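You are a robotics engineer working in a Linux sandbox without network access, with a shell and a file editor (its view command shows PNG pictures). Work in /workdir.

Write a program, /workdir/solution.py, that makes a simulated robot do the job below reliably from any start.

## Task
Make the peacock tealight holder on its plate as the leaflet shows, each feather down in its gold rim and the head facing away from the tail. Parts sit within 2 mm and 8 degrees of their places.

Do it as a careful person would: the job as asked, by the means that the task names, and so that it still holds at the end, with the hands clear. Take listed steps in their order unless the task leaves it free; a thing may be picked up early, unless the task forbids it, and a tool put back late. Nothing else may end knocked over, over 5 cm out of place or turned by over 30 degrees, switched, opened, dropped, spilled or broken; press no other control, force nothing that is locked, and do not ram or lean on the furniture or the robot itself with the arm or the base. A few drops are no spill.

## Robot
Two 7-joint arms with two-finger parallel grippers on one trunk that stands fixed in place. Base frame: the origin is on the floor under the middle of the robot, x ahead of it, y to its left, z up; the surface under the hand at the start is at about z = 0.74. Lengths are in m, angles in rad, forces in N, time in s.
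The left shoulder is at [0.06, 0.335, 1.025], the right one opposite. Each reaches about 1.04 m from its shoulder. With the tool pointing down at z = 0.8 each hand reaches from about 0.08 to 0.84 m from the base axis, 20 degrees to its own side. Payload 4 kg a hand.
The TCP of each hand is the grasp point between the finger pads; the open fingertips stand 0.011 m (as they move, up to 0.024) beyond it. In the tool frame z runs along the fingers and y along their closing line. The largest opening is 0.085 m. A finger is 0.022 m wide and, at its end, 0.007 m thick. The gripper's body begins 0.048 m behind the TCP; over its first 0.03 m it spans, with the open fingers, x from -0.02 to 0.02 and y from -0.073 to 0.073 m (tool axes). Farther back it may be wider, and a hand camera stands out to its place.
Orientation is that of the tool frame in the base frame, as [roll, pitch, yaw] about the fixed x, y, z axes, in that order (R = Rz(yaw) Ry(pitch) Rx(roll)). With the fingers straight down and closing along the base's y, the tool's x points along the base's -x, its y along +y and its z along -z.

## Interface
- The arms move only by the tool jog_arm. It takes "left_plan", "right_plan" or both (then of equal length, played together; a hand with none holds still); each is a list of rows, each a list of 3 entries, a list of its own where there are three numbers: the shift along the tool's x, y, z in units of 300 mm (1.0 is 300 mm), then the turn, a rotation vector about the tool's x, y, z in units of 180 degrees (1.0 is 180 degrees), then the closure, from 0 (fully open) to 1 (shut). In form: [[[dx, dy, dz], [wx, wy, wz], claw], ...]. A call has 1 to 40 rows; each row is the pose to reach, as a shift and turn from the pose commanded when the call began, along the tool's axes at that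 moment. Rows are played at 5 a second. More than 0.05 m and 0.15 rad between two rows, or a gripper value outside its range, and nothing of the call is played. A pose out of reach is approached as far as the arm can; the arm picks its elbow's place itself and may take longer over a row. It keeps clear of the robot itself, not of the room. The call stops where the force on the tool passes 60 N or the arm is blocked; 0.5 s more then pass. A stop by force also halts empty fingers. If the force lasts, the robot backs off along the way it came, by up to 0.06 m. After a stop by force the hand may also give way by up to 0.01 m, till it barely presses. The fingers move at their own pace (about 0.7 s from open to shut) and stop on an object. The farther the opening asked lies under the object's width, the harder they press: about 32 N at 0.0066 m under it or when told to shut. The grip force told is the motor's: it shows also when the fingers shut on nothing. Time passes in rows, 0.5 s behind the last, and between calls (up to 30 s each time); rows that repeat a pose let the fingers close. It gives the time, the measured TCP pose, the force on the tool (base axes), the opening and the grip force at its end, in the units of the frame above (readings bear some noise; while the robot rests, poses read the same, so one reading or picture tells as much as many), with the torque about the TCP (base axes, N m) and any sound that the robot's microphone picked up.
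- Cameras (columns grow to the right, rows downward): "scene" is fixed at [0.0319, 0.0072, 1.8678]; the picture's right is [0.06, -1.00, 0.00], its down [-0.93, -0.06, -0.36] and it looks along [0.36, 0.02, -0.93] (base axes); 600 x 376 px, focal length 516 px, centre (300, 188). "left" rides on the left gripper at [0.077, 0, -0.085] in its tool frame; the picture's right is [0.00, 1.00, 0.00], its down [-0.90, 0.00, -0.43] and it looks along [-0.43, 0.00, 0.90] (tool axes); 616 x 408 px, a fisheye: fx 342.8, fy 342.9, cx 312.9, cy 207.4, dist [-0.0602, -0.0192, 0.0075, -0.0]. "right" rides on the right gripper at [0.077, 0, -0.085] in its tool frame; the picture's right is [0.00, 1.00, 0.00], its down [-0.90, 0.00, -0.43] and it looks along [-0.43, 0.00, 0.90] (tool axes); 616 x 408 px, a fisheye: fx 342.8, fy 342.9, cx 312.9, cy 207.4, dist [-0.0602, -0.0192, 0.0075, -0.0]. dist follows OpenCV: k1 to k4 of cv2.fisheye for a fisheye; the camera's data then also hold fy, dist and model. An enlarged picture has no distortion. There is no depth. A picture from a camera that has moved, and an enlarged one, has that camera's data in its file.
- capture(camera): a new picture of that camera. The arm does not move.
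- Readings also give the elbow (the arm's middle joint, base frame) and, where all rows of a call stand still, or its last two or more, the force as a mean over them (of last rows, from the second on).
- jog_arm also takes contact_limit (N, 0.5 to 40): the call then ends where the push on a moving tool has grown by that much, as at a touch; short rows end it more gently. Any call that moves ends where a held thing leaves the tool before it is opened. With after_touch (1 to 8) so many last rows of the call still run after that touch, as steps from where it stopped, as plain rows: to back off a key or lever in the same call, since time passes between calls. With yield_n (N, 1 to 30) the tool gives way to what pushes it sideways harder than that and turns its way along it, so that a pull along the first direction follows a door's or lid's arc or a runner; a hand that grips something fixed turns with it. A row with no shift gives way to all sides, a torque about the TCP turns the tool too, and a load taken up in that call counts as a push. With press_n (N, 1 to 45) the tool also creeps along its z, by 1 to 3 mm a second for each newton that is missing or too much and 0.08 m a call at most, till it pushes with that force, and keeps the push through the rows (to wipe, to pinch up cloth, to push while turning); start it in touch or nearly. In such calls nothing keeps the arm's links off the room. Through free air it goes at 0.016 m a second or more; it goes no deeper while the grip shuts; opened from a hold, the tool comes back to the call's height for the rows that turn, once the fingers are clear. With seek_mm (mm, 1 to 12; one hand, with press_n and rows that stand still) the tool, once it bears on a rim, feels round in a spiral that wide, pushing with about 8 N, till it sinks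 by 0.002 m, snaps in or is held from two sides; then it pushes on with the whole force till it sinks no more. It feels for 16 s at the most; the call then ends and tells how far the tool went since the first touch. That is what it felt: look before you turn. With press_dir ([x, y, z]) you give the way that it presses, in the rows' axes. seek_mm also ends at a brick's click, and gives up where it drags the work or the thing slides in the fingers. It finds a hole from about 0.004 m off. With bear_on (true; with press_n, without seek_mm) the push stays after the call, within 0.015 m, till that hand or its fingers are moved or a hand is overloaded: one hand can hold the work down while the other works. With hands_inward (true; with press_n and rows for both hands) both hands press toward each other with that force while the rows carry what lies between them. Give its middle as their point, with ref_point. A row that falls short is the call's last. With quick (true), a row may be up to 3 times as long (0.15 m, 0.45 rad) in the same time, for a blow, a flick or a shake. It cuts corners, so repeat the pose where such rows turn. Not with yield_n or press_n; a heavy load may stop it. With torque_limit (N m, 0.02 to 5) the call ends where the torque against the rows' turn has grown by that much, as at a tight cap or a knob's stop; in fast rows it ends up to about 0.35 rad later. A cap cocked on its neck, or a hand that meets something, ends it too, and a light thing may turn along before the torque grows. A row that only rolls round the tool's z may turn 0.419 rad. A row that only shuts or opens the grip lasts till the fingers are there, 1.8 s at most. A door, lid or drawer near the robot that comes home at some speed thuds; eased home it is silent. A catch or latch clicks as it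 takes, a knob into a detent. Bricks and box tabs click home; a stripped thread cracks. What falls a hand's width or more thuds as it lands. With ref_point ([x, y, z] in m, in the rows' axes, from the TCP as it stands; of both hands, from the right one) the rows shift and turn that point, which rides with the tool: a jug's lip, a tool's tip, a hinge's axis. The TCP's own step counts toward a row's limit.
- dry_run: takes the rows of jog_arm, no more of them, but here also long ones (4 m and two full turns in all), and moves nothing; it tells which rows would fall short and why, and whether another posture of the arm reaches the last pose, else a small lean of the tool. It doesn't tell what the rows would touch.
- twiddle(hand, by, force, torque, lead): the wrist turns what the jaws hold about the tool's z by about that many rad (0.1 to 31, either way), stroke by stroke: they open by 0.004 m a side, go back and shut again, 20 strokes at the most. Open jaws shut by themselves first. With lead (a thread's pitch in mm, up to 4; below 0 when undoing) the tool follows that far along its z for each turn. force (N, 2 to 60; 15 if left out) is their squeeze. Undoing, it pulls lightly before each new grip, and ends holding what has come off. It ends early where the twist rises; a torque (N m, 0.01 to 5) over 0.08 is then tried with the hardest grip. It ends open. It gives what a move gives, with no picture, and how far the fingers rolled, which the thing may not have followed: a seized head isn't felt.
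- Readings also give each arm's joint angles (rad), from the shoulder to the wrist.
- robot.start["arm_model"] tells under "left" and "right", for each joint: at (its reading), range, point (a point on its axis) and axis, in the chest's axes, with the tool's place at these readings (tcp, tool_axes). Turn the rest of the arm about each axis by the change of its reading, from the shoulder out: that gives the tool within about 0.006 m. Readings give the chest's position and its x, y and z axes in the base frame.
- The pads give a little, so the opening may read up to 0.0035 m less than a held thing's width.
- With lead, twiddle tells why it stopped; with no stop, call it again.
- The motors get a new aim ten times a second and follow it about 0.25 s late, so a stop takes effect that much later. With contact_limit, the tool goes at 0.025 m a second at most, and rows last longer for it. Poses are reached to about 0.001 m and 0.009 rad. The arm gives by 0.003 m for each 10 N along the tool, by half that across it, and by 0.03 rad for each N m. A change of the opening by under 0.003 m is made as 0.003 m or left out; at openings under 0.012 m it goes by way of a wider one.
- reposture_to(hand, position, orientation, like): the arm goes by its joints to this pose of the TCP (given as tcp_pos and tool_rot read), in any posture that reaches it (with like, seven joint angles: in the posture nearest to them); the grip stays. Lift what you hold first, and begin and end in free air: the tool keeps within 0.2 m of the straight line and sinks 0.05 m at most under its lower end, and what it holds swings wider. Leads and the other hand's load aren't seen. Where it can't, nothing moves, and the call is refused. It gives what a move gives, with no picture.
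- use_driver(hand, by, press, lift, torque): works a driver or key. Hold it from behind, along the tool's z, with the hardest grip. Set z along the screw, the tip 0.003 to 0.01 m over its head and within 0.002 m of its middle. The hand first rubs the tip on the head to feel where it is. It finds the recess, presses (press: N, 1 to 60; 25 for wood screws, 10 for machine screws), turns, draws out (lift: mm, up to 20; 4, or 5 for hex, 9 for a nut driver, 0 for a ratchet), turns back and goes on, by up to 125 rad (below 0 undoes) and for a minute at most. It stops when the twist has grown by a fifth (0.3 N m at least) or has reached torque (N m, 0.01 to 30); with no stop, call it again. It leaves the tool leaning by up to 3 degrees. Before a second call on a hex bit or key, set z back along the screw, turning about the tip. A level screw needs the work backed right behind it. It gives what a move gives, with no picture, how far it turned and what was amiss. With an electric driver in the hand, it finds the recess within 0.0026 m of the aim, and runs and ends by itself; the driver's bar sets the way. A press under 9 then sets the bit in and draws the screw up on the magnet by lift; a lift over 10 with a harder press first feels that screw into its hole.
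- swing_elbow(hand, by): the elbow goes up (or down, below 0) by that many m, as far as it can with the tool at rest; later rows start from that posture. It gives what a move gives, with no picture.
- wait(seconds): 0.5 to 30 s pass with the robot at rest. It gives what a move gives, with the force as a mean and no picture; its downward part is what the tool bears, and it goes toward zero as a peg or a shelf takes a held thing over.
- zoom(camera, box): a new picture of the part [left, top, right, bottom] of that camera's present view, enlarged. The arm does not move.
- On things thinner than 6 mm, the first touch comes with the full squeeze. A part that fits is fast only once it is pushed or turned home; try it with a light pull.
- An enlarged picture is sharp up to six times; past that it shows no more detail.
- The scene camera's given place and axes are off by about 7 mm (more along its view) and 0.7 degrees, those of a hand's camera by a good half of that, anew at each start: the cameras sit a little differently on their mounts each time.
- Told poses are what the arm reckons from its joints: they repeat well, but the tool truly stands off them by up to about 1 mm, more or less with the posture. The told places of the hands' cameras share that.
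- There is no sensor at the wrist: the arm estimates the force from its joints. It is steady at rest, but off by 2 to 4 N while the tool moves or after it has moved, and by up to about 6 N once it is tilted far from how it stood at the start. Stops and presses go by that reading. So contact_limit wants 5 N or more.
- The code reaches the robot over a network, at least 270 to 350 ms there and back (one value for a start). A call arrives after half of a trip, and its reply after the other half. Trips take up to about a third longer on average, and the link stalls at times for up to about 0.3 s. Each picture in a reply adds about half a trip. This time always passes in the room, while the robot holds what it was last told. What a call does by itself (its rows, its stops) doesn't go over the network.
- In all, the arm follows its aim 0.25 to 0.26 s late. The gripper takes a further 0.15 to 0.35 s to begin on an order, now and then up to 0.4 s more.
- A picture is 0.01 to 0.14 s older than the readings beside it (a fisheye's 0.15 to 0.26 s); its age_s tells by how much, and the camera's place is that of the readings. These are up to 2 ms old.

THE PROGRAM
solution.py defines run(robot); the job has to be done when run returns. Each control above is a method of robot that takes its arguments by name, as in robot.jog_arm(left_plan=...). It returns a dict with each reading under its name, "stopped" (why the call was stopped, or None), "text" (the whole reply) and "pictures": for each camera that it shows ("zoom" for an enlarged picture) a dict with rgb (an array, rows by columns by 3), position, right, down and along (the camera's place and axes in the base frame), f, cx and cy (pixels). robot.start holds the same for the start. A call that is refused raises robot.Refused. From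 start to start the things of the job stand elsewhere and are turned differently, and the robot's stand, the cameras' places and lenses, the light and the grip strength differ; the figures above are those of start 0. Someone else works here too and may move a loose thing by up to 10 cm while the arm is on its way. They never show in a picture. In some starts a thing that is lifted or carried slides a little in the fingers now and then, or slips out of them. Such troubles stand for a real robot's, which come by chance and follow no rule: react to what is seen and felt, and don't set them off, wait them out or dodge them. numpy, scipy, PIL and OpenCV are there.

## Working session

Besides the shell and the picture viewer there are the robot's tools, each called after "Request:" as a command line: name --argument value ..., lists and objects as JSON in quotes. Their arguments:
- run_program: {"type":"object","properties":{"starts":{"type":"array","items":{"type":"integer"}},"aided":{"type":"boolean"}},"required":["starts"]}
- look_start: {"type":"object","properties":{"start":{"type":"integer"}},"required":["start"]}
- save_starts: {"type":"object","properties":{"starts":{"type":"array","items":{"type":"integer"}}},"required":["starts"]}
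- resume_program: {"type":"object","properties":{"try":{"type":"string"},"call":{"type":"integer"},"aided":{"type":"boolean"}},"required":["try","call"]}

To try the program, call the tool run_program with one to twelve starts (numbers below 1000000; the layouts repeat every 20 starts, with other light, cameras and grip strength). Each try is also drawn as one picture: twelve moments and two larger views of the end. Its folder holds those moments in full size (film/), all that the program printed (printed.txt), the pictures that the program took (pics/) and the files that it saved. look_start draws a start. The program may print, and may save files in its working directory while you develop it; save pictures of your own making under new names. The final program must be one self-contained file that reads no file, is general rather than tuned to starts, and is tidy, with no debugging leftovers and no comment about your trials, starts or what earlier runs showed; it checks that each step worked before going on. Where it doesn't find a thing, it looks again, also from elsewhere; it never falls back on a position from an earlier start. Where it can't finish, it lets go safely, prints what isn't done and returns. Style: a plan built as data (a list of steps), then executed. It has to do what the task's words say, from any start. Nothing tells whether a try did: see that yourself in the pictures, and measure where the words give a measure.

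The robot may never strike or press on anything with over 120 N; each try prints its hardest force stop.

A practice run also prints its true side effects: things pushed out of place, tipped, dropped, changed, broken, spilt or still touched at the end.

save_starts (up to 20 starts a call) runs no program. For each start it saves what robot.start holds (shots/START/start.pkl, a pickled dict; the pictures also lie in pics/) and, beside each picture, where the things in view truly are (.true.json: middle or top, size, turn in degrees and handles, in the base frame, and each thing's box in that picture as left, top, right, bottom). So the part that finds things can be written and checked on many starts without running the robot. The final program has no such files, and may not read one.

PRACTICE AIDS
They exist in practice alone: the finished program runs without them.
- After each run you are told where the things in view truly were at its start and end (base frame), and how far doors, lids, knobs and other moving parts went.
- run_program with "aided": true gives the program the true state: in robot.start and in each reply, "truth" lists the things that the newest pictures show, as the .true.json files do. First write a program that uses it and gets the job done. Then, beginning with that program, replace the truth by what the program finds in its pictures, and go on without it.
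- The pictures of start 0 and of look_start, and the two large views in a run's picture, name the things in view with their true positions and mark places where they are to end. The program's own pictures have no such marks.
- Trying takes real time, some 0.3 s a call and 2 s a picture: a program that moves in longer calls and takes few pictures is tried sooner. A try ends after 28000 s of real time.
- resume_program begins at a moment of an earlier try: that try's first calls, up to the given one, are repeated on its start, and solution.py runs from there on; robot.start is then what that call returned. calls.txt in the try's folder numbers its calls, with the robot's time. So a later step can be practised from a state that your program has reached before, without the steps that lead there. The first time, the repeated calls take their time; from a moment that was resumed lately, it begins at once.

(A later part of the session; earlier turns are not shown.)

```bash
cd /workdir && cat src/55_route.py src/60_grasp.py src/65_examine.py src/70_plan.py
```

```text
# ---------------------------------------------------------------- ways through the air

NEAR, WIDE, FAR = 1 * MM, 7 * MM, 18 * MM       # margins for the fingers, the rest of the hand, and travel
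HEADROOM = 15 * MM


def legs(chain, start, goal, depth=0):
    """Splits a move by the joints till it keeps near the straight line; gives its stops and the poses passed."""
    count = int(np.abs(goal - start).max() / 0.04) + 5
    passed = np.array([chain.forward(joints)[0] for joints in np.linspace(start, goal, count)])
    ends = passed[[0, -1], :3, 3]
    strays = np.linalg.norm(passed[:, :3, 3] - np.linspace(*ends, count), axis=1).max() > 0.14
    if not strays and passed[:, 2, 3].min() > ends[:, 2].min() - 0.015:
        return [goal], passed
    middle = chain.converge((start + goal) / 2, pose(passed[count // 2, :3, :3], ends.mean(0)))
    if depth > 2 or middle is None or not chain.allows(middle, -0.03):
        return None
    halves = [legs(chain, start, middle, depth + 1), legs(chain, middle, goal, depth + 1)]
    return None if None in halves else (halves[0][0] + halves[1][0], np.concatenate([halves[0][1], halves[1][1]]))


def swept(poses, points):
    return np.einsum("nij,pj->npi", poses[:, :3, :3], points) + poses[:, None, :3, 3]


def exits(arm, T, joints, relief):
    """Poses in free air that lie a straight glide from T, each with its distance and posture."""
    points, found = arm.extent(), []
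    home = unit((arm.chain.shoulder - T[:3, 3]) * (1, 1, 0))
    least = min(relief.gap(moved(T, points), WIDE), 5 * MM) - 1 * MM
    room = min(arm.chain.room(joints), 0) - 0.025
    ways = np.roll(unit(np.array([UP, UP + home, UP + (1, 0, 0), UP - home, 0.3 * UP + home])), -arm.snags, 0)
    for distance in (0.0, 0.02, 0.045, 0.08, 0.13, 0.2, 0.29):
        for way in ways:
            glide = np.array([pose(None, way * part) @ T for part in np.linspace(0, distance, int(distance / 0.01) + 1)])
            if relief.gap(moved(glide[-1], points), FAR) < HEADROOM or relief.gap(swept(glide, points), WIDE).min() < least:
                continue
            posture = arm.chain.converge(joints, glide[-1]) if distance else joints
            if not distance or posture is not None and arm.chain.allows(posture, room) and np.abs(posture - joints).max() < 1.3:
                found.append((distance, glide[-1], posture))
                break
    return found


def route(arm, goal, relief):
    """The lowest clear way to a pose: a list of poses, each with its posture, or with None for a glide."""
    posture = arm.chain.solve(goal)
    if posture is None:
        raise Trouble(f"a pose is out of the {arm.side} arm's reach")
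    pairs = product(exits(arm, arm.aim, arm.joints, relief), exits(arm, goal, posture, relief))
    for (rise, start, first), (fall, end, last) in sorted(pairs, key=lambda pair: pair[0][0] + pair[1][0]):
        way = legs(arm.chain, first, last)
        if way and relief.gap(swept(way[1], arm.extent()), FAR).min() > HEADROOM - 5 * MM:
            hops = [(arm.chain.forward(joints)[0], joints) for joints in way[0][:-1]] + [(end, last)]
            return [(start, None)] * (rise > 0) + hops + [(goal, None)] * (fall > 0)
    raise Trouble(f"no clear way was found for the {arm.side} arm")


def swings(step):
    """Turns about the vertical, the smallest first."""
    return np.array(sorted(range(step - 180, 181, step), key=abs)) * DEG


def handiest(arm, options):
    """Of lists of poses, the first in reach without a long turn of the wrist, else the first in reach, else None."""
    fallback = None
    for poses in options:
        if all(map(arm.chain.reaches, poses)):
            if abs(arm.chain.solve(poses[0])[6] - arm.joints[6]) < 2.2:
                return poses
            fallback = fallback or poses
    return fallback


def viewpoint(point, side, tilt, slant, distance):
    """The tool's pose from which its camera sees the point, slanting off the tool's axis toward its x and y."""
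    rotation = (tool_down((0, 0, 0), side) @ turn("y", tilt))[:3, :3]
    return pose(rotation, point + rotation @ (distance * unit(np.r_[slant, -1.0]) - CAMERA[:3, 3]))


def viewpoints(arm, point, slants, distance, relief, side=None, tilts=(0.0, 0.3, -0.3, 0.6, -0.6)):
    """One clear pose for each slant, with the camera as near as may be to a side (or to where it is); else None."""
    points, wanted = arm.extent(), heading(arm.aim[:3, 0]) if side is None else side
    for tilt in tilts:
        options = ([viewpoint(point, wanted + swing, tilt, slant, distance) for slant in slants] for swing in swings(30))
        options = (poses for poses in options if all(relief.gap(moved(T, points), FAR) > HEADROOM for T in poses))
        poses = handiest(arm, options) if side is None else next(filter(None, (handiest(arm, [o]) for o in options)), None)
        if poses:
            return poses
    return None


# ---------------------------------------------------------------- grasps

LAYING_LEANS = np.array([50, 43, 35, 20, 0]) * DEG      # how far the tool may lean to lay a part down
DRAG_OPENING = 3 * MM


@dataclass
class Grasp:
    hold: Hold
    tool: np.ndarray        # the tool's pose in the part's frame
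    settled: np.ndarray     # the same once the fingers have squared the part up
    gap: float              # between each open pad and the part
    cost: float
    seats: bool             # whether it is meant to seat the part, or only to move it


@dataclass
class Load:
    """What a hand holds."""
    kind: Kind
    grasp: Grasp
    pose: np.ndarray        # in the tool frame, as last seen
    taken: np.ndarray = None    # the same, as the fingers closed

    def clearance(self, relief, tool):
        return clearance(relief, tool, self.grasp.hold.width, self.kind.gaps[-1])


def clearance(relief, tool, width, gap):
    """How far the hand, with the fingers anywhere between open and closed, stays clear of things."""
    return min(relief.gap(moved(tool, finger_points(width, gap)), NEAR),
               relief.gap(moved(tool, hand_points(width + 2 * gap)), WIDE) - 2 * MM)


def standoff(kind, grasp):
    """How far the tool draws back from a grasp to be clear of the part."""
    return fingertip(grasp.hold.width) - moved(inv(grasp.tool), kind.body)[:, 2].min() + 18 * MM


def laid(held, limit):
    """The tool's turn that has its part as nearly upright as a lean within the limit allows."""
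    back = unit(np.cross(held[:3, 2], -UP)) * max(lean(held) - limit, 0)
    return pose(spin(back) @ held[:3, :3])


def pinches(kind, hold, frame):
    """Where the tool, turned as the frame, may stand to bear on the hold without snagging; with each place's cost."""
    tips = lattice(np.arange(-6, 7, 3), (0,), np.arange(-8, 12.1, 1)) * MM
    line, body = (moved(inv(frame), points) - tips[:, None] for points in (hold.line, kind.body))
    bearing = ((np.abs(line[..., 0]) < PAD_HALF_WIDTH - 2 * MM) & (line[..., 2] < -0.4 * MM)).sum(1)
    x, y, z = np.abs(body[..., 0]), np.abs(body[..., 1]) - hold.width / 2, body[..., 2]
    snags = (x < 13 * MM) & (z < 0) & (1.5 * MM < y) & (y < 25 * MM)
    snags |= (x < 22 * MM) & ((z < -36 * MM) & (y > -4 * MM) | (z < -43 * MM - fingertip(hold.width)))
    costs = hold.cost + np.abs(tips[:, 0]) / (4 * MM) + 1.5 * np.maximum(6 - bearing, 0) - 0.3 * np.minimum(bearing, 9)
    usable = (bearing >= 4) & ~snags.any(1)
    return tips[usable] - (0, 0, fingertip(hold.width)), costs[usable]


def tightness(gaps, least, ample):
    """What it costs to pass things so closely."""
    return np.where(gaps > least, 2 * np.maximum(ample - gaps, 0) / MM, np.inf)


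def grasps(thing, seat, relief):
    """The grasps on a thing where it lies, cheapest first: those that can seat it, and those that can move it."""
    kind, seating, moving = thing.kind, [], []
    for hold, side, pitch in product(kind.holds, (1, -1), swings(10)):
        y = side * hold.axis
        z = spin(y * pitch) @ unit(hold.line[0] - hold.line[-1])
        frame = pose(np.c_[np.cross(y, z), y, z], hold.line.mean(0))
        if lean(thing.pose @ frame) > 66 * DEG:
            continue
        places, costs = pinches(kind, hold, frame)
        if not len(places):
            continue
        costs = costs + lean(thing.pose @ frame) / (30 * DEG)
        fingers = finger_points(hold.width, kind.gaps[-1]) + places[:, None]
        up = laid(frame, LAYING_LEANS[0])[2, :3]
        fall = (moved(inv(frame), kind.body) @ up).min() - (fingers @ up).min(1)
        toppling = tightness(max(kind.footing(-up), 0), -1, 4 * MM) + tightness(-fall, -np.inf, 1 * MM)
        uses = [(moving, lean(frame) / (30 * DEG) + max(lean(frame) - 45 * DEG, 0) / (2 * DEG) + toppling)]
        glancing = angle_between(moved(frame, CAMERA[:3, 3] - UP * 0.02), UP)
        if lean(frame) < 52 * DEG and glancing < 62 * DEG:
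            gaps = relief.gap(moved(seat @ frame, fingers), NEAR)
            uses.append((seating, (lean(frame) + max(glancing - 40 * DEG, 0)) / (8 * DEG) + tightness(gaps, 0.9 * MM, 1.5 * MM)))
        for (narrowing, gap), roll in product(enumerate(kind.gaps), np.array([0, 12, -12]) * DEG):
            rolled = frame @ turn("x", roll)
            gaps = relief.gap(moved(thing.pose @ rolled, finger_points(hold.width, gap) + places[:, None]), NEAR)
            picking = costs + 3 * narrowing + abs(roll) / (4 * DEG) + tightness(gaps, 0.8 * MM, 2.5 * MM)
            for found, extra in uses:
                best = (picking + extra).argmin()
                if np.isfinite(picking[best] + extra[best]):
                    place = shift(*places[best])
                    found.append(Grasp(hold, rolled @ place, frame @ place, gap, picking[best] + extra[best], found is seating))
    return [sorted(found, key=lambda grasp: grasp.cost) for found in (seating, moving)]


def can_pick(arm, thing, grasp, relief):
    tool, back = thing.pose @ grasp.tool, standoff(thing.kind, grasp)
    return (all(clearance(relief, backed(tool, part), grasp.hold.width, grasp.gap) > 0.5 * MM for part in np.linspace(0, back, 5))
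            and all(map(arm.chain.reaches, (tool, backed(tool, back), raised(tool, 0.03)))))


def dragging_poses(arm, thing, relief):
    """The tool's poses on top of a hemmed-in part, before and after drawing it into the open; None if there are none."""
    body = moved(thing.pose, thing.kind.body)
    top = np.r_[thing.place[:2], body[:, 2].max() + fingertip(DRAG_OPENING)]

    def room(way):
        free = all(relief.gap(body + way * share, 0) > -2.5 * MM for share in (0.25, 0.5, 0.75, 1))
        return free * sum(relief.gap(body + way, margin) > -2.5 * MM for margin in np.arange(2, 26, 2) * MM)

    for way in sorted(filter(room, circle(0.025, n=16)), key=room, reverse=True):
        tools = (tool_down(top + way * share, heading(arm.aim[:3, 0]) + swing) for share in (0, 0.15, 0.3) for swing in swings(15))
        options = ([tool, shift(*way) @ tool, raised(tool, 0.02)] for tool in tools)
        poses = handiest(arm, (poses for poses in options if all(clearance(relief, T, DRAG_OPENING, 0) > 2.5 * MM for T in poses)))
        if poses:
            return poses[:2]
    return None


def nudging_poses(arm, thing, plate, relief):
    """The tool's poses over the high side of a bangle that has caught on the post, and after pressing that side down."""
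    top = moved(thing.pose, thing.kind.body)[:, 2].max() + 1 * MM
    high = unit(-thing.pose[:3, 2] * (1, 1, 0))
    ends = (np.r_[thing.place[:2], top] + 27 * MM * high, plate[:3, 3] + UP * (POST_TOP + 1.5 * MM) + 30 * MM * high)
    options = ([tool_down(end + UP * fingertip(DRAG_OPENING), heading(high) + swing) for end in ends] for swing in swings(45))
    return handiest(arm, (poses for poses in options if all(clearance(relief, T, DRAG_OPENING, 0) > 0 for T in poses)))


def seating_pose(arm, load, seat, relief, least=0.5 * MM):
    """A clear pose of the tool that has its load in the seat, or None; round parts may be turned any way."""
    turns = [0.0]
    if load.kind.form == "round":
        turns = heading(arm.aim[:3, 0]) - heading((seat @ inv(load.pose))[:3, 0]) + swings(15)
    tools = (seat @ turn("z", angle) @ inv(load.pose) for angle in turns)
    poses = handiest(arm, ([tool, raised(tool, 0.06)] for tool in tools if load.clearance(relief, tool) > least))
    return poses[0] if poses else None


def free_spots(world, kind, near):
    """Spots on the felt with room for a part and the hand, the best first."""
    relief, inset = world.relief(), MAT_HALF - kind.radius - 12 * MM
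    spots = moved(world.mat, lattice(*[np.arange(-half, half, 0.01) for half in inset], (0,)))
    room = sum((relief.gap(spots[:, None], kind.radius + margin) > -1 * MM) for margin in np.array([2, 8, 14, 20, 30, 40]) * MM)
    edge = (inset - np.abs(moved(inv(world.mat), spots)[:, :2])).min(1)
    costs = np.linalg.norm(spots - near, axis=1) - 0.07 * room - 3 * np.minimum(edge, 0.04)
    chosen = []
    for spot in spots[room > 0][np.argsort(costs[room > 0])]:
        if all(span(spot - other) > 0.05 for other in chosen):
            chosen.append(spot)
    return chosen


def drawn_aside(tool):
    """The tool moved level toward where it leans, from under a part that it has let go."""
    return pose(None, unit(-tool[:3, 2] * (1, 1, 0)) * 0.022) @ tool


def laying_pose(arm, spots, relief):
    """A clear pose of the tool that has its load on one of the spots, as nearly upright as can be; or None."""
    load, held = arm.load, inv(arm.load.pose)
    fingers = finger_points(load.grasp.hold.width, load.kind.gaps[-1])
    for limit, spot in product(np.unique(np.minimum(LAYING_LEANS, lean(held)))[::-1], spots):
        leaning = laid(held, limit)
        part = moved(leaning @ load.pose, load.kind.body)
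        lowest = min(part[:, 2].min(), moved(leaning, fingers)[:, 2].min() - 0.7 * MM)
        leaning = shift(*-part.mean(0)[:2], -lowest) @ leaning
        tools = (shift(*spot) @ turn("z", angle) @ leaning
                 for angle in heading(arm.aim[:3, 0]) - heading(leaning[:3, 0]) + swings(30))
        options = ([tool, drawn_aside(tool), raised(tool, 0.04)] for tool in tools)
        poses = handiest(arm, (poses for poses in options if all(load.clearance(relief, T) > 0.5 * MM for T in poses)))
        if poses:
            return poses[0]
    return None


# ---------------------------------------------------------------- parts seen from close by

CONVINCING = 0.45       # the support from which a fit counts as found


def turned_over(kind, T):
    return T @ shift(z=2 * kind.middle[2]) @ turn("x", np.pi)


def hidden_by(world, kind, T, but=None):
    """Gives the mask, for any view, of the fingers and of the things on the plate that are tall enough to hide the part."""
    heights = moved(T, kind.body)[:, 2]
    level = heights.min() + 4 * MM if kind.is_ring else heights.max() - 4 * MM
    bodies = [moved(world.plate, POST)] + world.seated_bodies(but)
    return lambda view: view.gripper() | view.cover([body for body in bodies if body[:, 2].max() > level])


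def fit_part(world, kind, views, start, reach, but=None, **options):
    """Aligns what can be seen of a part's outline."""
    model, colour = kind.outline
    if kind.form == "feather" and world.on_plate(start[:3, 3]):
        model = Sunk(model, world.plate[2, 3] + RIM_TOP + 1.5 * MM)
    elif colour == "any" and world.on_plate(start[:3, 3]):
        model, colour = kind.shape, kind.colour     # among the plate's many edges only its colour tells it
    return align(model, colour, views, start, reach, blind=hidden_by(world, kind, start, but), **options)


def fit_seated(world, slot, views, seat):
    """The best fit of a slot's part in its seat, or stuck anywhere on the way down to it."""
    kind, heights = slot.kind, np.arange(0, slot.entry - slot.seat[2, 3] + 2 * MM, 4 * MM)
    level = fit_part(world, kind, views, seat, 3 * MM, slot, give=SLIDING)
    free = best_of(fit_part(world, kind, views, raised(seat, height), 4 * MM, slot) for height in heights)
    if kind.face and max(level.support, free.support) > CONVINCING:
        return best_of(align(kind.face, "any", views, fit.pose, 1 * MM, blind=hidden_by(world, kind, seat, slot))
                       for fit in (level, free))
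    return level if free.support < level.support + 0.15 else free


def identify(world, views, thing):
    """The part of the thing's colour that both views show near its place, or None."""
    colour, patches = thing.kind.colour, []
    for view in views:
        contours = view.blobs(colour, ~world.blind(view) & ~world.fixtures(view, colour))
        contours = [c for c in contours if cv2.contourArea(cv2.convexHull(c)) * view.cell ** 2 > 120 * MM ** 2]
        aim = view.project(thing.place).tolist()
        patches.append(sorted(contours, key=lambda c: -cv2.pointPolygonTest(cv2.convexHull(c), aim, True))[:2])
    for contours in product(*patches):
        fits = [(kind, fit_part(world, kind, views, T, 3 * MM)) for kind in PARTS if kind.colour == colour
                for misfit, T in poses_within(kind, views, contours)[:4] if misfit < 1.6 * MM]
        fits = [(kind, fit) for kind, fit in fits if fit.support > CONVINCING and rests(world, kind, fit.pose)]
        if fits:
            kind, fit = max(fits, key=lambda pair: pair[1].support)
            return Thing(kind, moved(fit.pose, kind.middle), fit.pose, support=fit.support)
    return None


def rests(world, kind, T):
    """Whether a pose has the part at a height where it could lie."""
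    return -6 * MM < moved(T, kind.body)[:, 2].min() - world.table < 0.08


def face_up(thing, views):
    """The pose with the feather's gem on its z side, or None if no view shows a face."""
    kind, votes = thing.kind, []
    for view, (sign, T) in product(views, ((1, thing.pose), (-1, turned_over(kind, thing.pose)))):
        gem = moved(T, circle(1.5 * MM, 2 * kind.middle[2], n=12))
        facing = unit(view.eye - gem.mean(0)) @ T[:3, 2]
        if facing > 0.3:
            votes.append(sign * facing * (0.6 - sample(view.map(kind.colour), view.project(gem)).mean()))
    if abs(sum(votes)) < 0.1:
        return None
    return thing.pose if sum(votes) > 0 else turned_over(kind, thing.pose)


def levelled(world, kind, T):
    """The pose set exactly on the ground if it is nearly so."""
    ground = world.ground(T[:3, 3])
    if angle_between(T[:3, 2], UP) < 4 * DEG and abs(T[2, 3] - ground) < 2 * MM:
        middle = moved(T, kind.middle)
        return pose(upright(T)[:3, :3], (*middle[:2], ground + kind.middle[2])) @ shift(*-kind.middle)
    return T


def measure_load(load, view, sunk_to=0.0, search=False):
    """Fits a held part, in the tool frame, near where it was taken; its height and tilt there count as known."""
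    kind = load.kind
    squeeze = np.diag([1, min(view.opening / load.grasp.hold.width, 1), 1, 1])
    shape = kind.outline[0] if kind.outline[1] == "any" else kind.shape
    model = Sunk(Squeezed(shape, inv(load.taken) @ squeeze @ load.taken), sunk_to)
    starts = [view.tool @ load.taken]
    z = starts[0][:3, 2]
    x = unit(np.cross(view.tool[:3, 1], z))
    give = (0.003, 0.001, 1e-5, 1e-4, 1e-4, {"feather": 0.2, "head": 0.02, "round": 1e-4}[kind.form])

    def fit(colour, start, reach):
        return align(model, colour, [view], start, reach, give, View.gripper, axes=np.c_[x, np.cross(z, x), z])

    if search:
        starts.append(fit(kind.colour if kind.form == "round" else "shade", starts[0], 3 * MM).pose)
    best = best_of(fit("any", start, 1.2 * MM) for start in starts)
    return Fit(inv(view.tool) @ best.pose, best.support)


# ---------------------------------------------------------------- the plan

@dataclass(frozen=True, eq=False)
class Slot:
    """One step of the leaflet: a part and its place, in the plate's frame."""
    kind: Kind
    where: str
    seat: np.ndarray
    entry: float                # the height of the edge that the part has to pass
    drop: float = 0.0           # how far above its seat the fingers have to let it go
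    holder: "Slot" = None       # the part that it stands in

    def __str__(self):
        return f"{self.kind.name} {self.where}"

    def holds(self, T):
        """Whether a part at this pose, in the plate's frame, sits in its place."""
        off = inv(self.seat) @ T
        askew = 0.0 if self.kind.form == "round" else abs(heading(off[:3, 0]))
        middle = moved(off, self.kind.middle) - self.kind.middle
        return (span(middle[:2]) < 1.8 * MM and -2.5 * MM < middle[2] < 1.8 * MM
                and angle_between(off[:3, 2], UP) < 5.5 * DEG and askew < 6 * DEG)


CUP_SLOT = Slot(CUP, "in the post", shift(z=POST_FLOOR), POST_TOP)
PLAN = [
    *[Slot(GREEN, f"in inner rim {n + 1}", INNER_RIMS[n], RIM_TOP) for n in range(5)],
    *[Slot(TEAL, f"in outer rim {n + 1}", OUTER_RIMS[n], RIM_TOP) for n in (0, 2, 4, 6)],
    *[Slot(BLUE, f"in outer rim {n + 1}", OUTER_RIMS[n], RIM_TOP) for n in (1, 3, 5)],
    *[Slot(kind, f"number {n + 1} on the post", shift(z=10 * n * MM), POST_TOP, POST_TOP + (1.5 - 10 * n) * MM)
      for n, kind in enumerate((PURPLE_BANGLE, GOLD_BANGLE, PURPLE_BANGLE))],
    CUP_SLOT,
    Slot(TEALIGHT, "in the cup", shift(z=POST_FLOOR + CUP_FLOOR), POST_FLOOR + CUP_HEIGHT, holder=CUP_SLOT),
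    Slot(HEAD, "in its socket", SOCKET, SOCKET_TOP),
]
```

```bash
cd /workdir && sed -n 1,260p src/80_builder.py
```

```text
# ---------------------------------------------------------------- doing the work

LOOKOUT_HEIGHT = 1.09
PARKING = {"left": tool_down((0.33, 0.52, LOOKOUT_HEIGHT), -np.pi / 2),
           "right": tool_down((0.33, -0.58, LOOKOUT_HEIGHT), np.pi / 2)}
LOOKOUTS = {"left": ((0.30, 0.33), (0.52, 0.33), (0.52, 0.06), (0.30, 0.06)),
            "right": ((0.30, -0.44), (0.52, -0.44), (0.52, -0.18), (0.30, -0.18))}
TOUCH = 7.0             # N
SQUEEZE = 9 * MM        # how far under a part's width the fingers are told to close
HELD_AS_EXPECTED = 0.6  # the support from which a held part counts as sitting where it should
ATTEMPTS = 16


class Builder:
    """Moves one arm at a time while the other is parked."""

    def __init__(self, robot):
        self.arms = [Arm(robot, side) for side in ("left", "right")]
        self.world = World()

    # ---- moving

    def travel(self, arm, goal):
        for other in self.arms:
            if other is not arm:
                self.park(other)
        self.arm = arm
        self.follow(arm, goal)

    def park(self, arm):
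        if span(arm.aim[:3, 3] - PARKING[arm.side][:3, 3]) > 0.01:
            self.follow(arm, PARKING[arm.side])

    def follow(self, arm, goal):
        """Takes the arm to the pose; where that fails, the next try goes another way or to another pose."""
        try:
            for T, joints in route(arm, goal, self.world.relief()):
                if not (arm.glide(T) if joints is None else arm.hop(T, joints)):
                    raise Trouble(f"the {arm.side} arm was stopped on its way: {arm.stopped or 'it fell short'}")
            arm.snags = 0
        except Trouble:
            self.check_load(arm)
            arm.snags += 1
            arm.chain.shunned += [joints for joints in [arm.chain.solve(goal)] if joints is not None]
            arm.raise_elbow()
            raise

    def by_turn(self):
        """The arms, the one at work first."""
        return sorted(self.arms, key=lambda arm: arm is not self.arm)

    # ---- getting to know the table

    def look_around(self):
        """Wide views of the whole table."""
        views = []
        for arm in self.by_turn():
            for x, y in LOOKOUTS[arm.side]:
                poses = (tool_down((x, y, LOOKOUT_HEIGHT), np.pi + swing) for swing in (0, 0.3, -0.3, 0.6, -0.6))
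                lookout = next(filter(arm.chain.reaches, poses), None)
                if lookout is not None:
                    self.travel(arm, lookout)
                    arm.set_opening(FULL_OPENING)
                    views.append(arm.look())
        return views

    def survey(self, views):
        """Finds the furniture, the plate and the loose things anew."""
        world = self.world
        world.find_furniture(views)
        if not world.find_plate(views):
            raise Trouble("the plate was not found")
        world.things = [thing for thing in world.things if thing.pose is not None]
        for view in views:
            world.notice(view)

    def get_ready(self):
        """Surveys the table and calibrates both hand cameras."""
        world = self.world
        for arm in self.arms:
            arm.glide(raised(arm.aim, max(LOOKOUT_HEIGHT - arm.aim[2, 3], 0)))
        views = balanced(self.look_around(), WORK_AREA + UP * world.felt)
        world.find_furniture(views)
        views = balanced(views, moved(world.mat, FELT.points))
        self.survey(views)
        heights = {arm: self.calibrate(arm) for arm in self.by_turn()}
        world.plate[2, 3] = np.mean(list(heights.values()))
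        world.table = world.plate[2, 3] - PLATE_THICKNESS - MAT_THICKNESS
        for arm, height in heights.items():
            arm.lens.lift += world.plate[2, 3] - height
        world.find_furniture(views)
        for thing in [thing for thing in world.things if thing.kind is HEAD]:
            if thing in world.things:
                self.examine(thing)

    def calibrate(self, arm):
        """Calibrates an arm's camera on the plate; gives the height of the plate as that arm has it."""
        world, views = self.world, []
        for side, slant in ((2.0, (0.3, 0)), (np.pi, (0.15, 0)), (-2.0, (0.3, 0))):
            middle = moved(world.plate, (0.025, 0, 0))
            poses = viewpoints(arm, middle, [slant], 0.28, world.relief(), side)
            if poses:
                self.travel(arm, poses[0])
                views.append(arm.look(middle, 0.15))
        if len(views) < 2:
            raise Trouble(f"the {arm.side} arm cannot look at the plate")
        plate, misfit = calibrate(arm.lens, views, arm.look(arm.aim[:3, 3], 0.085), world.plate)
        if misfit > 6:
            raise Trouble("the views of the plate do not agree")
        world.plate = raised(plate, world.plate[2, 3] - plate[2, 3])
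        return plate[2, 3]

    def track_plate(self, views, reach=5 * MM, unseen=False):
        """Brings the plate's pose up to date; says whether it is about where it was, or unseen if too little of it shows."""
        world, load = self.world, self.arm.load

        def hidden(view):
            held = [moved(view.tool @ load.pose, piece) for piece in load.kind.pieces] if load else []
            return view.gripper() | view.cover(held + world.seated_bodies(), 0.6 * MM / view.cell)

        give = (reach, reach, 1e-5, 1e-4, 1e-4, reach / 0.7)
        fit = align(PLATE_EDGES, "shine", views, world.plate, reach, give, hidden, exact=False)
        if fit.expected < 25:
            return unseen
        if fit.support > 0.55:
            world.plate = fit.pose
        return fit.support > 0.55

    def refind_plate(self, arm):
        """Looks for a plate that has been moved, from above its last place."""
        world = self.world
        for side in (np.pi, np.pi / 2, -np.pi / 2):
            poses = viewpoints(arm, moved(world.plate, (0.025, 0, 0)), [(0.15, 0)], 0.33, world.relief(), side)
            if not poses:
                continue
            self.travel(arm, poses[0])
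            wide = arm.look()
            if world.find_plate([wide]) and self.track_plate([arm.look(moved(world.plate, (0.025, 0, 0)), 0.15)], 10 * MM):
                world.things = [thing for thing in world.things if not world.on_plate(thing.place)]
                return
        raise Trouble("the plate was lost from sight")

    def look_closely(self, point, radius, slants=((0.48, 0.26), (0.12, -0.26)), side=None):
        """Views of a spot from two angles, taken by whichever arm can get there."""
        relief, distance = self.world.relief(), max(0.21, 0.13 + 1.4 * radius)
        for tilts, arm in product(((0.0,), (0.3, -0.3, 0.6, -0.6)), self.by_turn()):
            poses = viewpoints(arm, point, slants, distance, relief, side, tilts)
            if poses:
                views = []
                for T in poses:
                    self.travel(arm, T)
                    arm.set_opening(FULL_OPENING)
                    views.append(arm.look(point, radius))
                return views
        raise Trouble("a spot cannot be looked at")

    # ---- finding parts

    def examine(self, thing):
        """Looks closely at a loose thing; gives what is there, with its pose, or None."""
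        world, kind = self.world, thing.kind
        views = self.look_closely(thing.place, kind.radius + (0.04 if thing.pose is None else 0.025))
        found = None
        if thing.pose is not None:
            fit = fit_part(world, kind, views, thing.pose, 3 * MM)
            if fit.support > 0.85 * thing.support:
                found = Thing(kind, moved(fit.pose, kind.middle), fit.pose, support=fit.support)
        found = found or identify(world, views, thing)
        world.forget(thing)
        world.notice(self.arm.look())
        if found is None:
            return None
        world.add(found)
        if found.kind.form == "feather":
            T = face_up(found, views)
            if T is None:
                side = heading(found.pose[:3, 2])
                T = face_up(found, self.look_closely(found.place, 0.04, [(0.6, 0)], side))
            if T is None:
                raise Trouble("the side with the gem could not be told")
            found.pose = T
        elif found.kind.is_ring and found.pose[2, 2] < 0:
            found.pose = turned_over(found.kind, found.pose)
        found.pose = levelled(world, found.kind, found.pose)
        return found

    def find(self, slot):
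        """A part for the slot, freshly looked at; it may turn out to be seated already."""
        world, kind = self.world, slot.kind
        for _ in range(2):
            for _ in range(8):
                options = [thing for thing in world.things
                           if thing.kind is kind or thing.pose is None and thing.kind.colour == kind.colour]
                if not options:
                    break
                best = min(options, key=lambda thing: (
                    thing.kind is not kind, not world.on_plate(thing.place), thing.failures,
                    thing.pose is None and thing.sightings < 2, span(thing.place - self.arm.aim[:3, 3])))
                found = self.is_at(slot, best) and self.inspect(slot, best) or self.examine(best)
                if found and found.kind is kind:
                    found.failures = best.failures
                    return found
            self.survey(self.look_around())
            self.refind_plate(self.arm)
        raise Trouble(f"no {kind.name} was found")

    def is_at(self, slot, thing):
        return span((thing.place - moved(self.seat(slot), slot.kind.middle))[:2]) < 0.8 * slot.kind.radius

    def examine_neighbours(self, thing):
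        for other in list(self.world.things):
            close = span((other.place - thing.place)[:2]) < thing.kind.radius + other.kind.radius + 25 * MM
            if close and other.pose is None and other.kind in PARTS and other in self.world.things:
                self.examine(other)

    # ---- picking up

    def seat(self, slot):
        """Where the slot's part belongs, in the base frame."""
        follows = self.world.seated[slot.holder][:2, 3] / 2 if slot.holder else (0, 0)
        return self.world.plate @ shift(*follows) @ slot.seat

    def target(self, slot):
        """Where the hand has to bring the slot's part."""
        return raised(self.seat(slot), slot.drop)

    def choose_grasp(self, thing, slot):
        """An arm and a grasp, if possible one that also seats the part; twice None if there is none."""
        relief, seat, options = self.world.relief(without=thing), self.target(slot), []
        seating, moving = grasps(thing, seat, relief)
        for candidates in (seating[:60], moving):
            for grasp, arm in product(candidates, self.arms):
                if options and grasp.cost > options[0][2].cost + 1:
                    break
                if not can_pick(arm, thing, grasp, relief):
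                    continue
                tools = [thing.pose @ grasp.tool]
                if grasp.seats:
                    tools.append(seating_pose(arm, Load(thing.kind, grasp, inv(grasp.settled)), seat, relief))
                if tools[-1] is not None:
                    wrist = [arm.joints[6]] + [arm.chain.solve(T)[6] for T in tools]
                    options.append((grasp.cost + 0.1 * np.abs(np.diff(wrist)).sum() + 0.5 * (arm is not self.arm), arm, grasp))
            if options:
                return min(options, key=lambda option: option[0])[1:]
        return None, None

    def drag(self, thing):
        """Draws a feather that the fingers cannot get round into the open, with their tips on top of it."""
        for arm in self.by_turn():
            poses = thing.kind.form == "feather" and dragging_poses(arm, thing, self.world.relief(without=thing))
            if poses:
                self.travel(arm, raised(poses[0], 0.02))
                arm.set_opening(DRAG_OPENING)
                arm.glide(raised(poses[0], -2 * MM), pace=1.5 * MM, contact_limit=5.0)
                way = (poses[1] - poses[0])[:3, 3]
                arm.glide(shift(*way) @ arm.aim, pace=2 * MM, press_n=5.0)
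                arm.glide(raised(arm.aim, 0.03), pace=0.01)
                thing.place, thing.pose = thing.place + way, shift(*way) @ thing.pose
                return
```

```bash
cd /workdir && sed -n 260,490p src/80_builder.py; cat src/90_run.py; cat dev/trace.py; cat build.sh
```

```text
                return
        raise Trouble(f"no grasp was found for the {thing.kind.name}")

    def nudge(self, thing):
        """Frees a bangle that has caught on the post's edge; gripped there, it would clamp the post."""
        for arm in self.by_turn():
            poses = nudging_poses(arm, thing, self.world.plate, self.world.relief(without=thing))
            if poses:
                self.travel(arm, raised(poses[0], 0.02))
                arm.set_opening(DRAG_OPENING)
                arm.glide(poses[0], pace=3 * MM, contact_limit=TOUCH)
                if not arm.glide(poses[1], pace=1 * MM, rest=1, contact_limit=TOUCH):
                    arm.glide(shift(*poses[1][:2, 3] - arm.aim[:2, 3]) @ arm.aim, pace=1 * MM, rest=3, press_n=5.0)
                arm.glide(raised(arm.aim, 0.03), pace=0.01)
                return
        raise Trouble(f"the {thing.kind.name} on the post cannot be reached")

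    def pick(self, arm, thing, grasp):
        world, kind, width = self.world, thing.kind, grasp.hold.width
        back = standoff(kind, grasp)
        self.travel(arm, backed(thing.pose @ grasp.tool, back))
        arm.set_opening(width + 2 * grasp.gap)
        fit = fit_part(world, kind, [arm.look(thing.place, kind.radius + 0.015)], thing.pose, 5 * MM, give=SLIDING)
        if fit.support < CONVINCING:
            raise Trouble(f"the {kind.name} is no longer where it was")
        tool = fit.pose @ grasp.tool
        arm.glide(backed(tool, back - 12 * MM))
        reached = arm.glide(tool, pace=3 * MM, contact_limit=TOUCH)
        if reached:
            arm.set_opening(width - SQUEEZE)
            if arm.stopped:
                arm.glide(arm.aim, rest=1)
        if not reached or not (arm.gripping and arm.opening < width + 3.5 * MM):
            arm.set_opening(width + 2 * grasp.gap)
            arm.glide(backed(arm.aim, back))
            raise Trouble(f"the fingers did not close on the {kind.name}")
        missed = inv(arm.tcp) @ fit.pose @ grasp.tool
        held = shift(missed[0, 3], 0, missed[2, 3]) @ inv(grasp.settled)
        arm.load = Load(kind, grasp, held, held)
        world.forget(thing)
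        if grasp.seats:
            seen = measure_load(arm.load, arm.look(thing.place, 0.06), search=True)
            if seen.support > HELD_AS_EXPECTED:
                arm.load.pose = arm.load.taken = seen.pose
        below = world.relief().gap(moved(fit.pose, kind.body), WIDE)
        arm.glide(raised(arm.aim, 22 * MM - min(below, 0)), pace=0.01)
        self.check_load(arm)

    def check_load(self, arm):
        """Makes sure that the hand still holds its part; if not, notes where that fell."""
        load = arm.load
        if load and arm.stopped:
            arm.glide(arm.aim, rest=2)
        if load and not arm.gripping:
            arm.load = None
            place = moved(arm.tcp @ load.pose, load.kind.middle)
            self.world.things.append(Thing(load.kind, np.r_[place[:2], self.world.ground(place) + 7 * MM], sightings=2))
            raise Trouble(f"the {load.kind.name} slipped out of the fingers")

    def watch_load(self, arm, slot):
        """Takes a picture round the held part and measures how it sits in the fingers."""
        load = arm.load
        view = arm.look(moved(arm.aim @ load.pose, load.kind.middle), 0.06)
        seen = measure_load(load, view, 0.0 if slot.drop else self.world.plate[2, 3] + slot.entry + 1.5 * MM)
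        slid = moved(seen.pose, load.kind.middle) - moved(load.taken, load.kind.middle)
        if seen.support < HELD_AS_EXPECTED or abs(slid[0]) > 1 * MM:
            arm.glide(raised(arm.aim, 0.015), pace=0.005)
            self.check_load(arm)
            raise Trouble(f"the {load.kind.name} has moved in the fingers")
        load.pose = seen.pose
        return view

    # ---- putting down

    def line_up(self, arm, slot, height):
        """Brings the held part to a height over its seat; says whether the plate was seen where it should be."""
        for n, tolerance in enumerate(np.array([0.3, 0.45, 0.55, 0.65, 0.75]) * MM):
            view = self.watch_load(arm, slot)
            if not self.track_plate([view], (2.5 if n else 5) * MM, unseen=n > 0):
                return False
            part, seat = view.tool @ arm.load.pose, self.target(slot)
            if slot.kind.form == "round":
                seat = pose(upright(part)[:3, :3], seat[:3, 3])
            goal = raised(seat, height)
            off = untwist(inv(goal) @ part)
            if span(off[:2]) < tolerance and abs(off[2]) < 1.5 * MM and span(off[3:]) < 1.5 * DEG:
                break
            arm.glide(goal @ inv(part) @ arm.aim, pace=0.01, rest=1)
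            self.check_load(arm)
        return True

    def insert(self, arm, slot):
        """Lowers the held part into its seat; says whether it got there."""
        world, depth = self.world, slot.entry - slot.seat[2, 3] - slot.drop
        for _ in range(4):
            tool = seating_pose(arm, arm.load, self.target(slot), world.relief(), -0.5 * MM)
            if tool is None:
                return False
            self.travel(arm, raised(tool, depth + 25 * MM))
            if not self.line_up(arm, slot, depth + 3 * MM):
                arm.glide(raised(arm.aim, 0.04))
                self.refind_plate(arm)
                continue
            height = (arm.tcp @ arm.load.pose)[2, 3] - self.target(slot)[2, 3]
            arm.glide(raised(arm.aim, -height - 0.3 * MM), pace=1.2 * MM, contact_limit=TOUCH)
            self.check_load(arm)
            if (arm.tcp @ arm.load.pose)[2, 3] - self.target(slot)[2, 3] < max(1.5 * MM, depth - 6 * MM):
                self.watch_load(arm, slot)
                return True
            arm.glide(raised(arm.aim, 0.02), pace=0.005)
        return False

    def let_go(self, arm):
        """Opens the fingers a little and draws them clear; gives the part as a loose thing."""
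        load, arm.load = arm.load, None
        T = arm.tcp @ load.pose
        if load.kind.is_ring:
            arm.set_opening(load.grasp.hold.width - 2 * MM, rest=4)     # it springs back round before it falls
        arm.set_opening(load.grasp.hold.width + 2 * load.kind.gaps[-1])
        level = angle_between(T[:3, 2], UP) < 15 * DEG
        if not level:
            arm.glide(drawn_aside(arm.aim), pace=0.004)
        arm.glide(backed(arm.aim, standoff(load.kind, load.grasp)), pace=0.01)
        thing = Thing(load.kind, moved(T, load.kind.middle), T if level else None, sightings=2)
        self.world.things.append(thing)
        return thing

    def lay_down(self, arm, slot):
        """Lays the held part on the felt, as nearly upright as the hand can, where an arm can take it on."""
        world, seat = self.world, self.seat(slot)

        def reaches(other, point):
            return any(other.chain.reaches(tool_down(point + 0.03 * UP, side)) for side in (2.0, -2.0))

        spots = free_spots(world, slot.kind, seat[:3, 3])
        placers = [other for other in self.arms if reaches(other, seat[:3, 3])] or self.arms
        handy = [spot for spot in spots if any(reaches(other, spot) for other in placers)]
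        tool = laying_pose(arm, handy[:8], world.relief())
        if tool is None:
            tool = laying_pose(arm, spots, world.relief())
        if tool is None:
            raise Trouble(f"no place was found to lay the {slot.kind.name} down")
        self.travel(arm, raised(tool, 0.03))
        arm.glide(raised(tool, 8 * MM), pace=0.005, contact_limit=TOUCH)
        arm.glide(tool, pace=1.5 * MM, contact_limit=TOUCH)
        self.check_load(arm)
        self.let_go(arm)

    # ---- checking

    def inspect(self, slot, thing=None):
        """Looks at the slot; gives the part that is there, if any, and notes it as seated or as loose."""
        world, kind = self.world, slot.kind
        world.seated.pop(slot, None)
        for _ in range(2):
            views = self.look_closely(moved(self.seat(slot), kind.middle), 0.065)
            if self.track_plate(views):
                break
            self.refind_plate(self.arm)
        fit = fit_seated(world, slot, views, self.seat(slot))
        found = Thing(kind, moved(fit.pose, kind.middle), fit.pose, support=fit.support)
        if fit.support > CONVINCING and kind.form == "feather":
            found.pose = face_up(found, views)
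        if fit.support <= CONVINCING or found.pose is None:
            return None
        world.forget(thing)
        world.add(found)
        if slot.holds(inv(world.plate) @ found.pose):
            world.forget(found)
            world.seated[slot] = inv(world.plate) @ found.pose
        return found

    def review(self):
        """Checks that everything seated so far, and not covered by a later part, is still in its place."""
        world = self.world
        self.refind_plate(self.arm)
        views = self.look_closely(moved(world.plate, (0.025, 0, 0.01)), 0.14, ((0.4, 0.2), (0.2, -0.2)))
        self.track_plate(views)
        for slot in list(world.seated):
            covered = any(span((other.seat - slot.seat)[:2, 3]) < 1 * MM and other.seat[2, 3] > slot.seat[2, 3]
                          for other in world.seated)
            if not covered:
                fit = fit_seated(world, slot, views, world.plate @ world.seated[slot])
                if fit.support < CONVINCING or not slot.holds(inv(world.plate) @ fit.pose):
                    self.inspect(slot)

    # ---- one step

    def attempt(self, slot):
        """Takes a part and seats it, or does what makes that possible in the next attempt."""
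        thing = self.find(slot)
        if slot in self.world.seated:
            return
        if slot.kind.is_ring and self.is_at(slot, thing):
            self.nudge(thing)
            return
        self.examine_neighbours(thing)
        thing.failures += 1
        arm, grasp = self.choose_grasp(thing, slot)
        if grasp is None:
            self.drag(thing)
            return
        self.pick(arm, thing, grasp)
        if grasp.seats and self.insert(arm, slot):
            self.inspect(slot, self.let_go(arm))
        else:
            self.lay_down(arm, slot)

    def free_hands(self, slot):
        """Puts down whatever a hand still holds."""
        for arm in self.arms:
            try:
                self.check_load(arm)
                if arm.load:
                    self.lay_down(arm, slot)
            except Trouble:
                if arm.load:
                    drop = self.world.relief().gap(moved(arm.tcp, arm.extent()), NEAR)
                    arm.glide(raised(arm.aim, -drop), pace=0.004, contact_limit=TOUCH)
                    self.let_go(arm)


def persist(action, what):
    """Tries an action a few times; says whether it went through."""
    for _ in range(3):
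        try:
            action()
            return True
        except Trouble as trouble:
            print(f"{what}: {trouble}")
    return False


def execute(builder, plan):
    """Works on the first step that is not done, until a last look finds all of them done."""
    seated, attempts = builder.world.seated, dict.fromkeys(plan, 0)
    while len(seated) < len(plan):
        slot = next(slot for slot in plan if slot not in seated)
        attempts[slot] += 1
        if attempts[slot] > ATTEMPTS:
            return
        try:
            builder.attempt(slot)
        except Trouble as trouble:
            print(f"{slot}: {trouble}")
            builder.free_hands(slot)
        if len(seated) == len(plan):
            persist(builder.review, "the last look")


def run(robot):
    builder = Builder(robot)
    if persist(builder.get_ready, "the survey"):
        execute(builder, PLAN)
    for arm in builder.by_turn():
        persist(lambda: builder.park(arm), "parking")
    undone = [str(slot) for slot in PLAN if slot not in builder.world.seated]
    print("Not done: " + "; ".join(undone) if undone else "The peacock tealight holder is finished.")


# ---- development tracing (not part of the program)
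import pickle, time, traceback, functools
np.set_printoptions(suppress=True, linewidth=220, precision=1)
LOG, LINES, CLOCK = [], [], [0.0]
def rpy(T): return np.r_[T[:3,3]*1000,np.degrees(Rotation.from_matrix(T[:3,:3]).as_euler('xyz'))]
def say(*a): LINES.append(f"[{len(LOG):4d} {CLOCK[0]:6.0f}] "+' '.join(str(x) for x in a))
class Recorder:
    def __init__(s, robot): s.robot, s.start, s.Refused = robot, robot.start, robot.Refused
    def __getattr__(s, name):
        def call(**k):
            try: r = getattr(s.robot, name)(**k)
            except s.robot.Refused as e:
                LOG.append((name, k, str(e))); say('REFUSED', name, e); raise
            q = dict(r); q['pictures'] = {c: {a: b for a, b in p.items() if a != 'rgb'} for c, p in r.get('pictures', {}).items()}
            LOG.append((name, k, q)); CLOCK[0] = r.get('time', CLOCK[0])
            if r.get('stopped'): say('STOPPED', name, r['stopped'])
            return r
        return call
def wrap(owner, name, show):
    f = owner[name] if isinstance(owner, dict) else getattr(owner, name)
    @functools.wraps(f)
    def g(*a, **k):
        t0 = time.process_time()
        try: r = f(*a, **k)
        except Trouble as e:
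            say(name, 'TROUBLE', e); raise
        try: m = show(r, *a, **k)
        except Exception as e: m = f'(trace error {e!r})'
        if m is not None: say(name, m, '(%.1fs)' % (time.process_time()-t0) if time.process_time()-t0 > 3 else '')
        return r
    if isinstance(owner, dict): owner[name] = g
    else: setattr(owner, name, g)
def th(t): return None if t is None else f"{t.kind.name} {rpy(t.pose) if t.pose is not None else t.place*1000} s{t.support:.2f} n{t.sightings}"
def gr(g): return f"w{g.hold.width*1000:.0f} gap{g.gap*1000:.1f} lean{lean(g.settled)/DEG:.0f} cost{g.cost:.1f} {rpy(g.tool)}"
G = globals()
_align = align
LAST = []
def align(*a, **k):
    f = _align(*a, **k); LAST.append((a[3], f)); del LAST[:-6]; return f
def lastfit(i): s, f = LAST[i]; return f"s{f.support:.2f}/{f.expected} d{rpy(inv(s)@f.pose)}"
wrap(Builder, 'survey', lambda r, b, v: f"plate {rpy(b.world.plate)} mat {rpy(b.world.mat)} leaflet {rpy(b.world.leaflet)} grey {[a.lens.grey for a in b.arms]}\n" + '\n'.join('      '+th(t) for t in b.world.things))
wrap(G, 'calibrate', lambda r, lens, *a: f"{rpy(r[0])} misfit {r[1]:.1f} mount {untwist(lens.mount)*1000}")
wrap(Builder, 'examine', lambda r, b, t: f"{b.arm.side} {th(t)} -> {th(r)} " + (f"mid {r.place*1000} "+truth(r.place) if r else ''))
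wrap(Builder, 'choose_grasp', lambda r, b, t, s: f"{r[0].side} {gr(r[1])} tool {rpy(t.pose@r[1].tool)}" if r[0] else 'none')
wrap(Builder, 'drag', lambda r, b, t: th(t))
wrap(Builder, 'pick', lambda r, b, a, t, g: f"opening {a.opening*1000:.1f} F {a.squeeze} load {rpy(inv(a.load.pose))}")
def truth(p, T=np.eye(4)):
    r = LOG[-1][2] if LOG and not isinstance(LOG[-1][2], str) else {}
    ts = r.get('truth'); ts = ts.get('things') if isinstance(ts, dict) else ts
    if not ts: return ''
    t = min(ts, key=lambda t: span(np.array(t['centre'])-p)+('plate' in t['name']))
    return f"TRUE {t['name'][:12]} {moved(inv(T),t['centre'])*1000} yaw{t['yaw']-heading(T[:3,0])/DEG:.0f} tilt{t['tilt']}"
def ml(r, l, v, *a, **k):
    m = moved(r.pose, l.kind.middle)
    return f"s{r.support:.2f} d{(m-moved(l.taken,l.kind.middle))[:2]*1000} yaw{untwist(inv(l.taken)@r.pose)[5]/DEG:.1f} mid {m*1000} " + truth(moved(v.tool, m), v.tool)
wrap(G, 'measure_load', ml)
wrap(Builder, 'track_plate', lambda r, b, *a, **k: f"{r} {lastfit(-1)}")
def lu(r, b, a, s, h): return f"{r} off {rpy(inv(b.target(s))@a.tcp@a.load.pose)} aim-tcp {(a.aim-a.tcp)[:3,3]*1000}"
wrap(Builder, 'line_up', lu)
wrap(Builder, 'insert', lambda r, b, a, s: f"{r} off {rpy(inv(b.target(s))@a.tcp@a.load.pose)} force {a.force}")
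wrap(Builder, 'nudge', lambda r, b, t: th(t))
wrap(Builder, 'inspect', lambda r, b, s, t=None: f"{s}: {s in b.world.seated} " + (str(rpy(inv(b.world.plate@s.seat)@r.pose)) if r else 'NONE') + ' ' + ' '.join('%.2f' % f.support for _, f in LAST) + ' ' + truth(moved(b.seat(s), s.kind.middle), b.seat(s)))
wrap(Builder, 'lay_down', lambda r, b, a, s: th(b.world.things[-1]))
wrap(Builder, 'refind_plate', lambda r, b, a: rpy(b.world.plate))
wrap(Builder, 'review', lambda r, b: len(b.world.seated))
wrap(Builder, 'attempt', lambda r, b, s: f"==== {s} {s in b.world.seated}")
wrap(G, 'route', lambda r, a, g, rel: f"{a.side} {len(r)} legs" if len(r) > 3 else None)
_run = run
def run(robot):
    t0 = time.time()
    try: _run(Recorder(robot))
    except Exception:
        say(traceback.format_exc()); print(traceback.format_exc()[-1500:])
    finally:
        print('calls', len(LOG), 'sim', round(CLOCK[0]), 'cpu', round(time.process_time()), 'real', round(time.time()-t0))
        if 'REPLAY' not in G:
            st = dict(robot.start); st.pop('pictures', None)
            pickle.dump(dict(start=st, log=LOG), open('log.pkl', 'wb'))
            open('trace.txt', 'w').write('\n'.join(LINES)+'\n')
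#!/bin/bash
# build.sh [extra files]: lib.py is the clean program, solution.py the program plus extras
cd /workdir; cat src/*.py > dev/lib.py; cat dev/lib.py "$@" > solution.py
```

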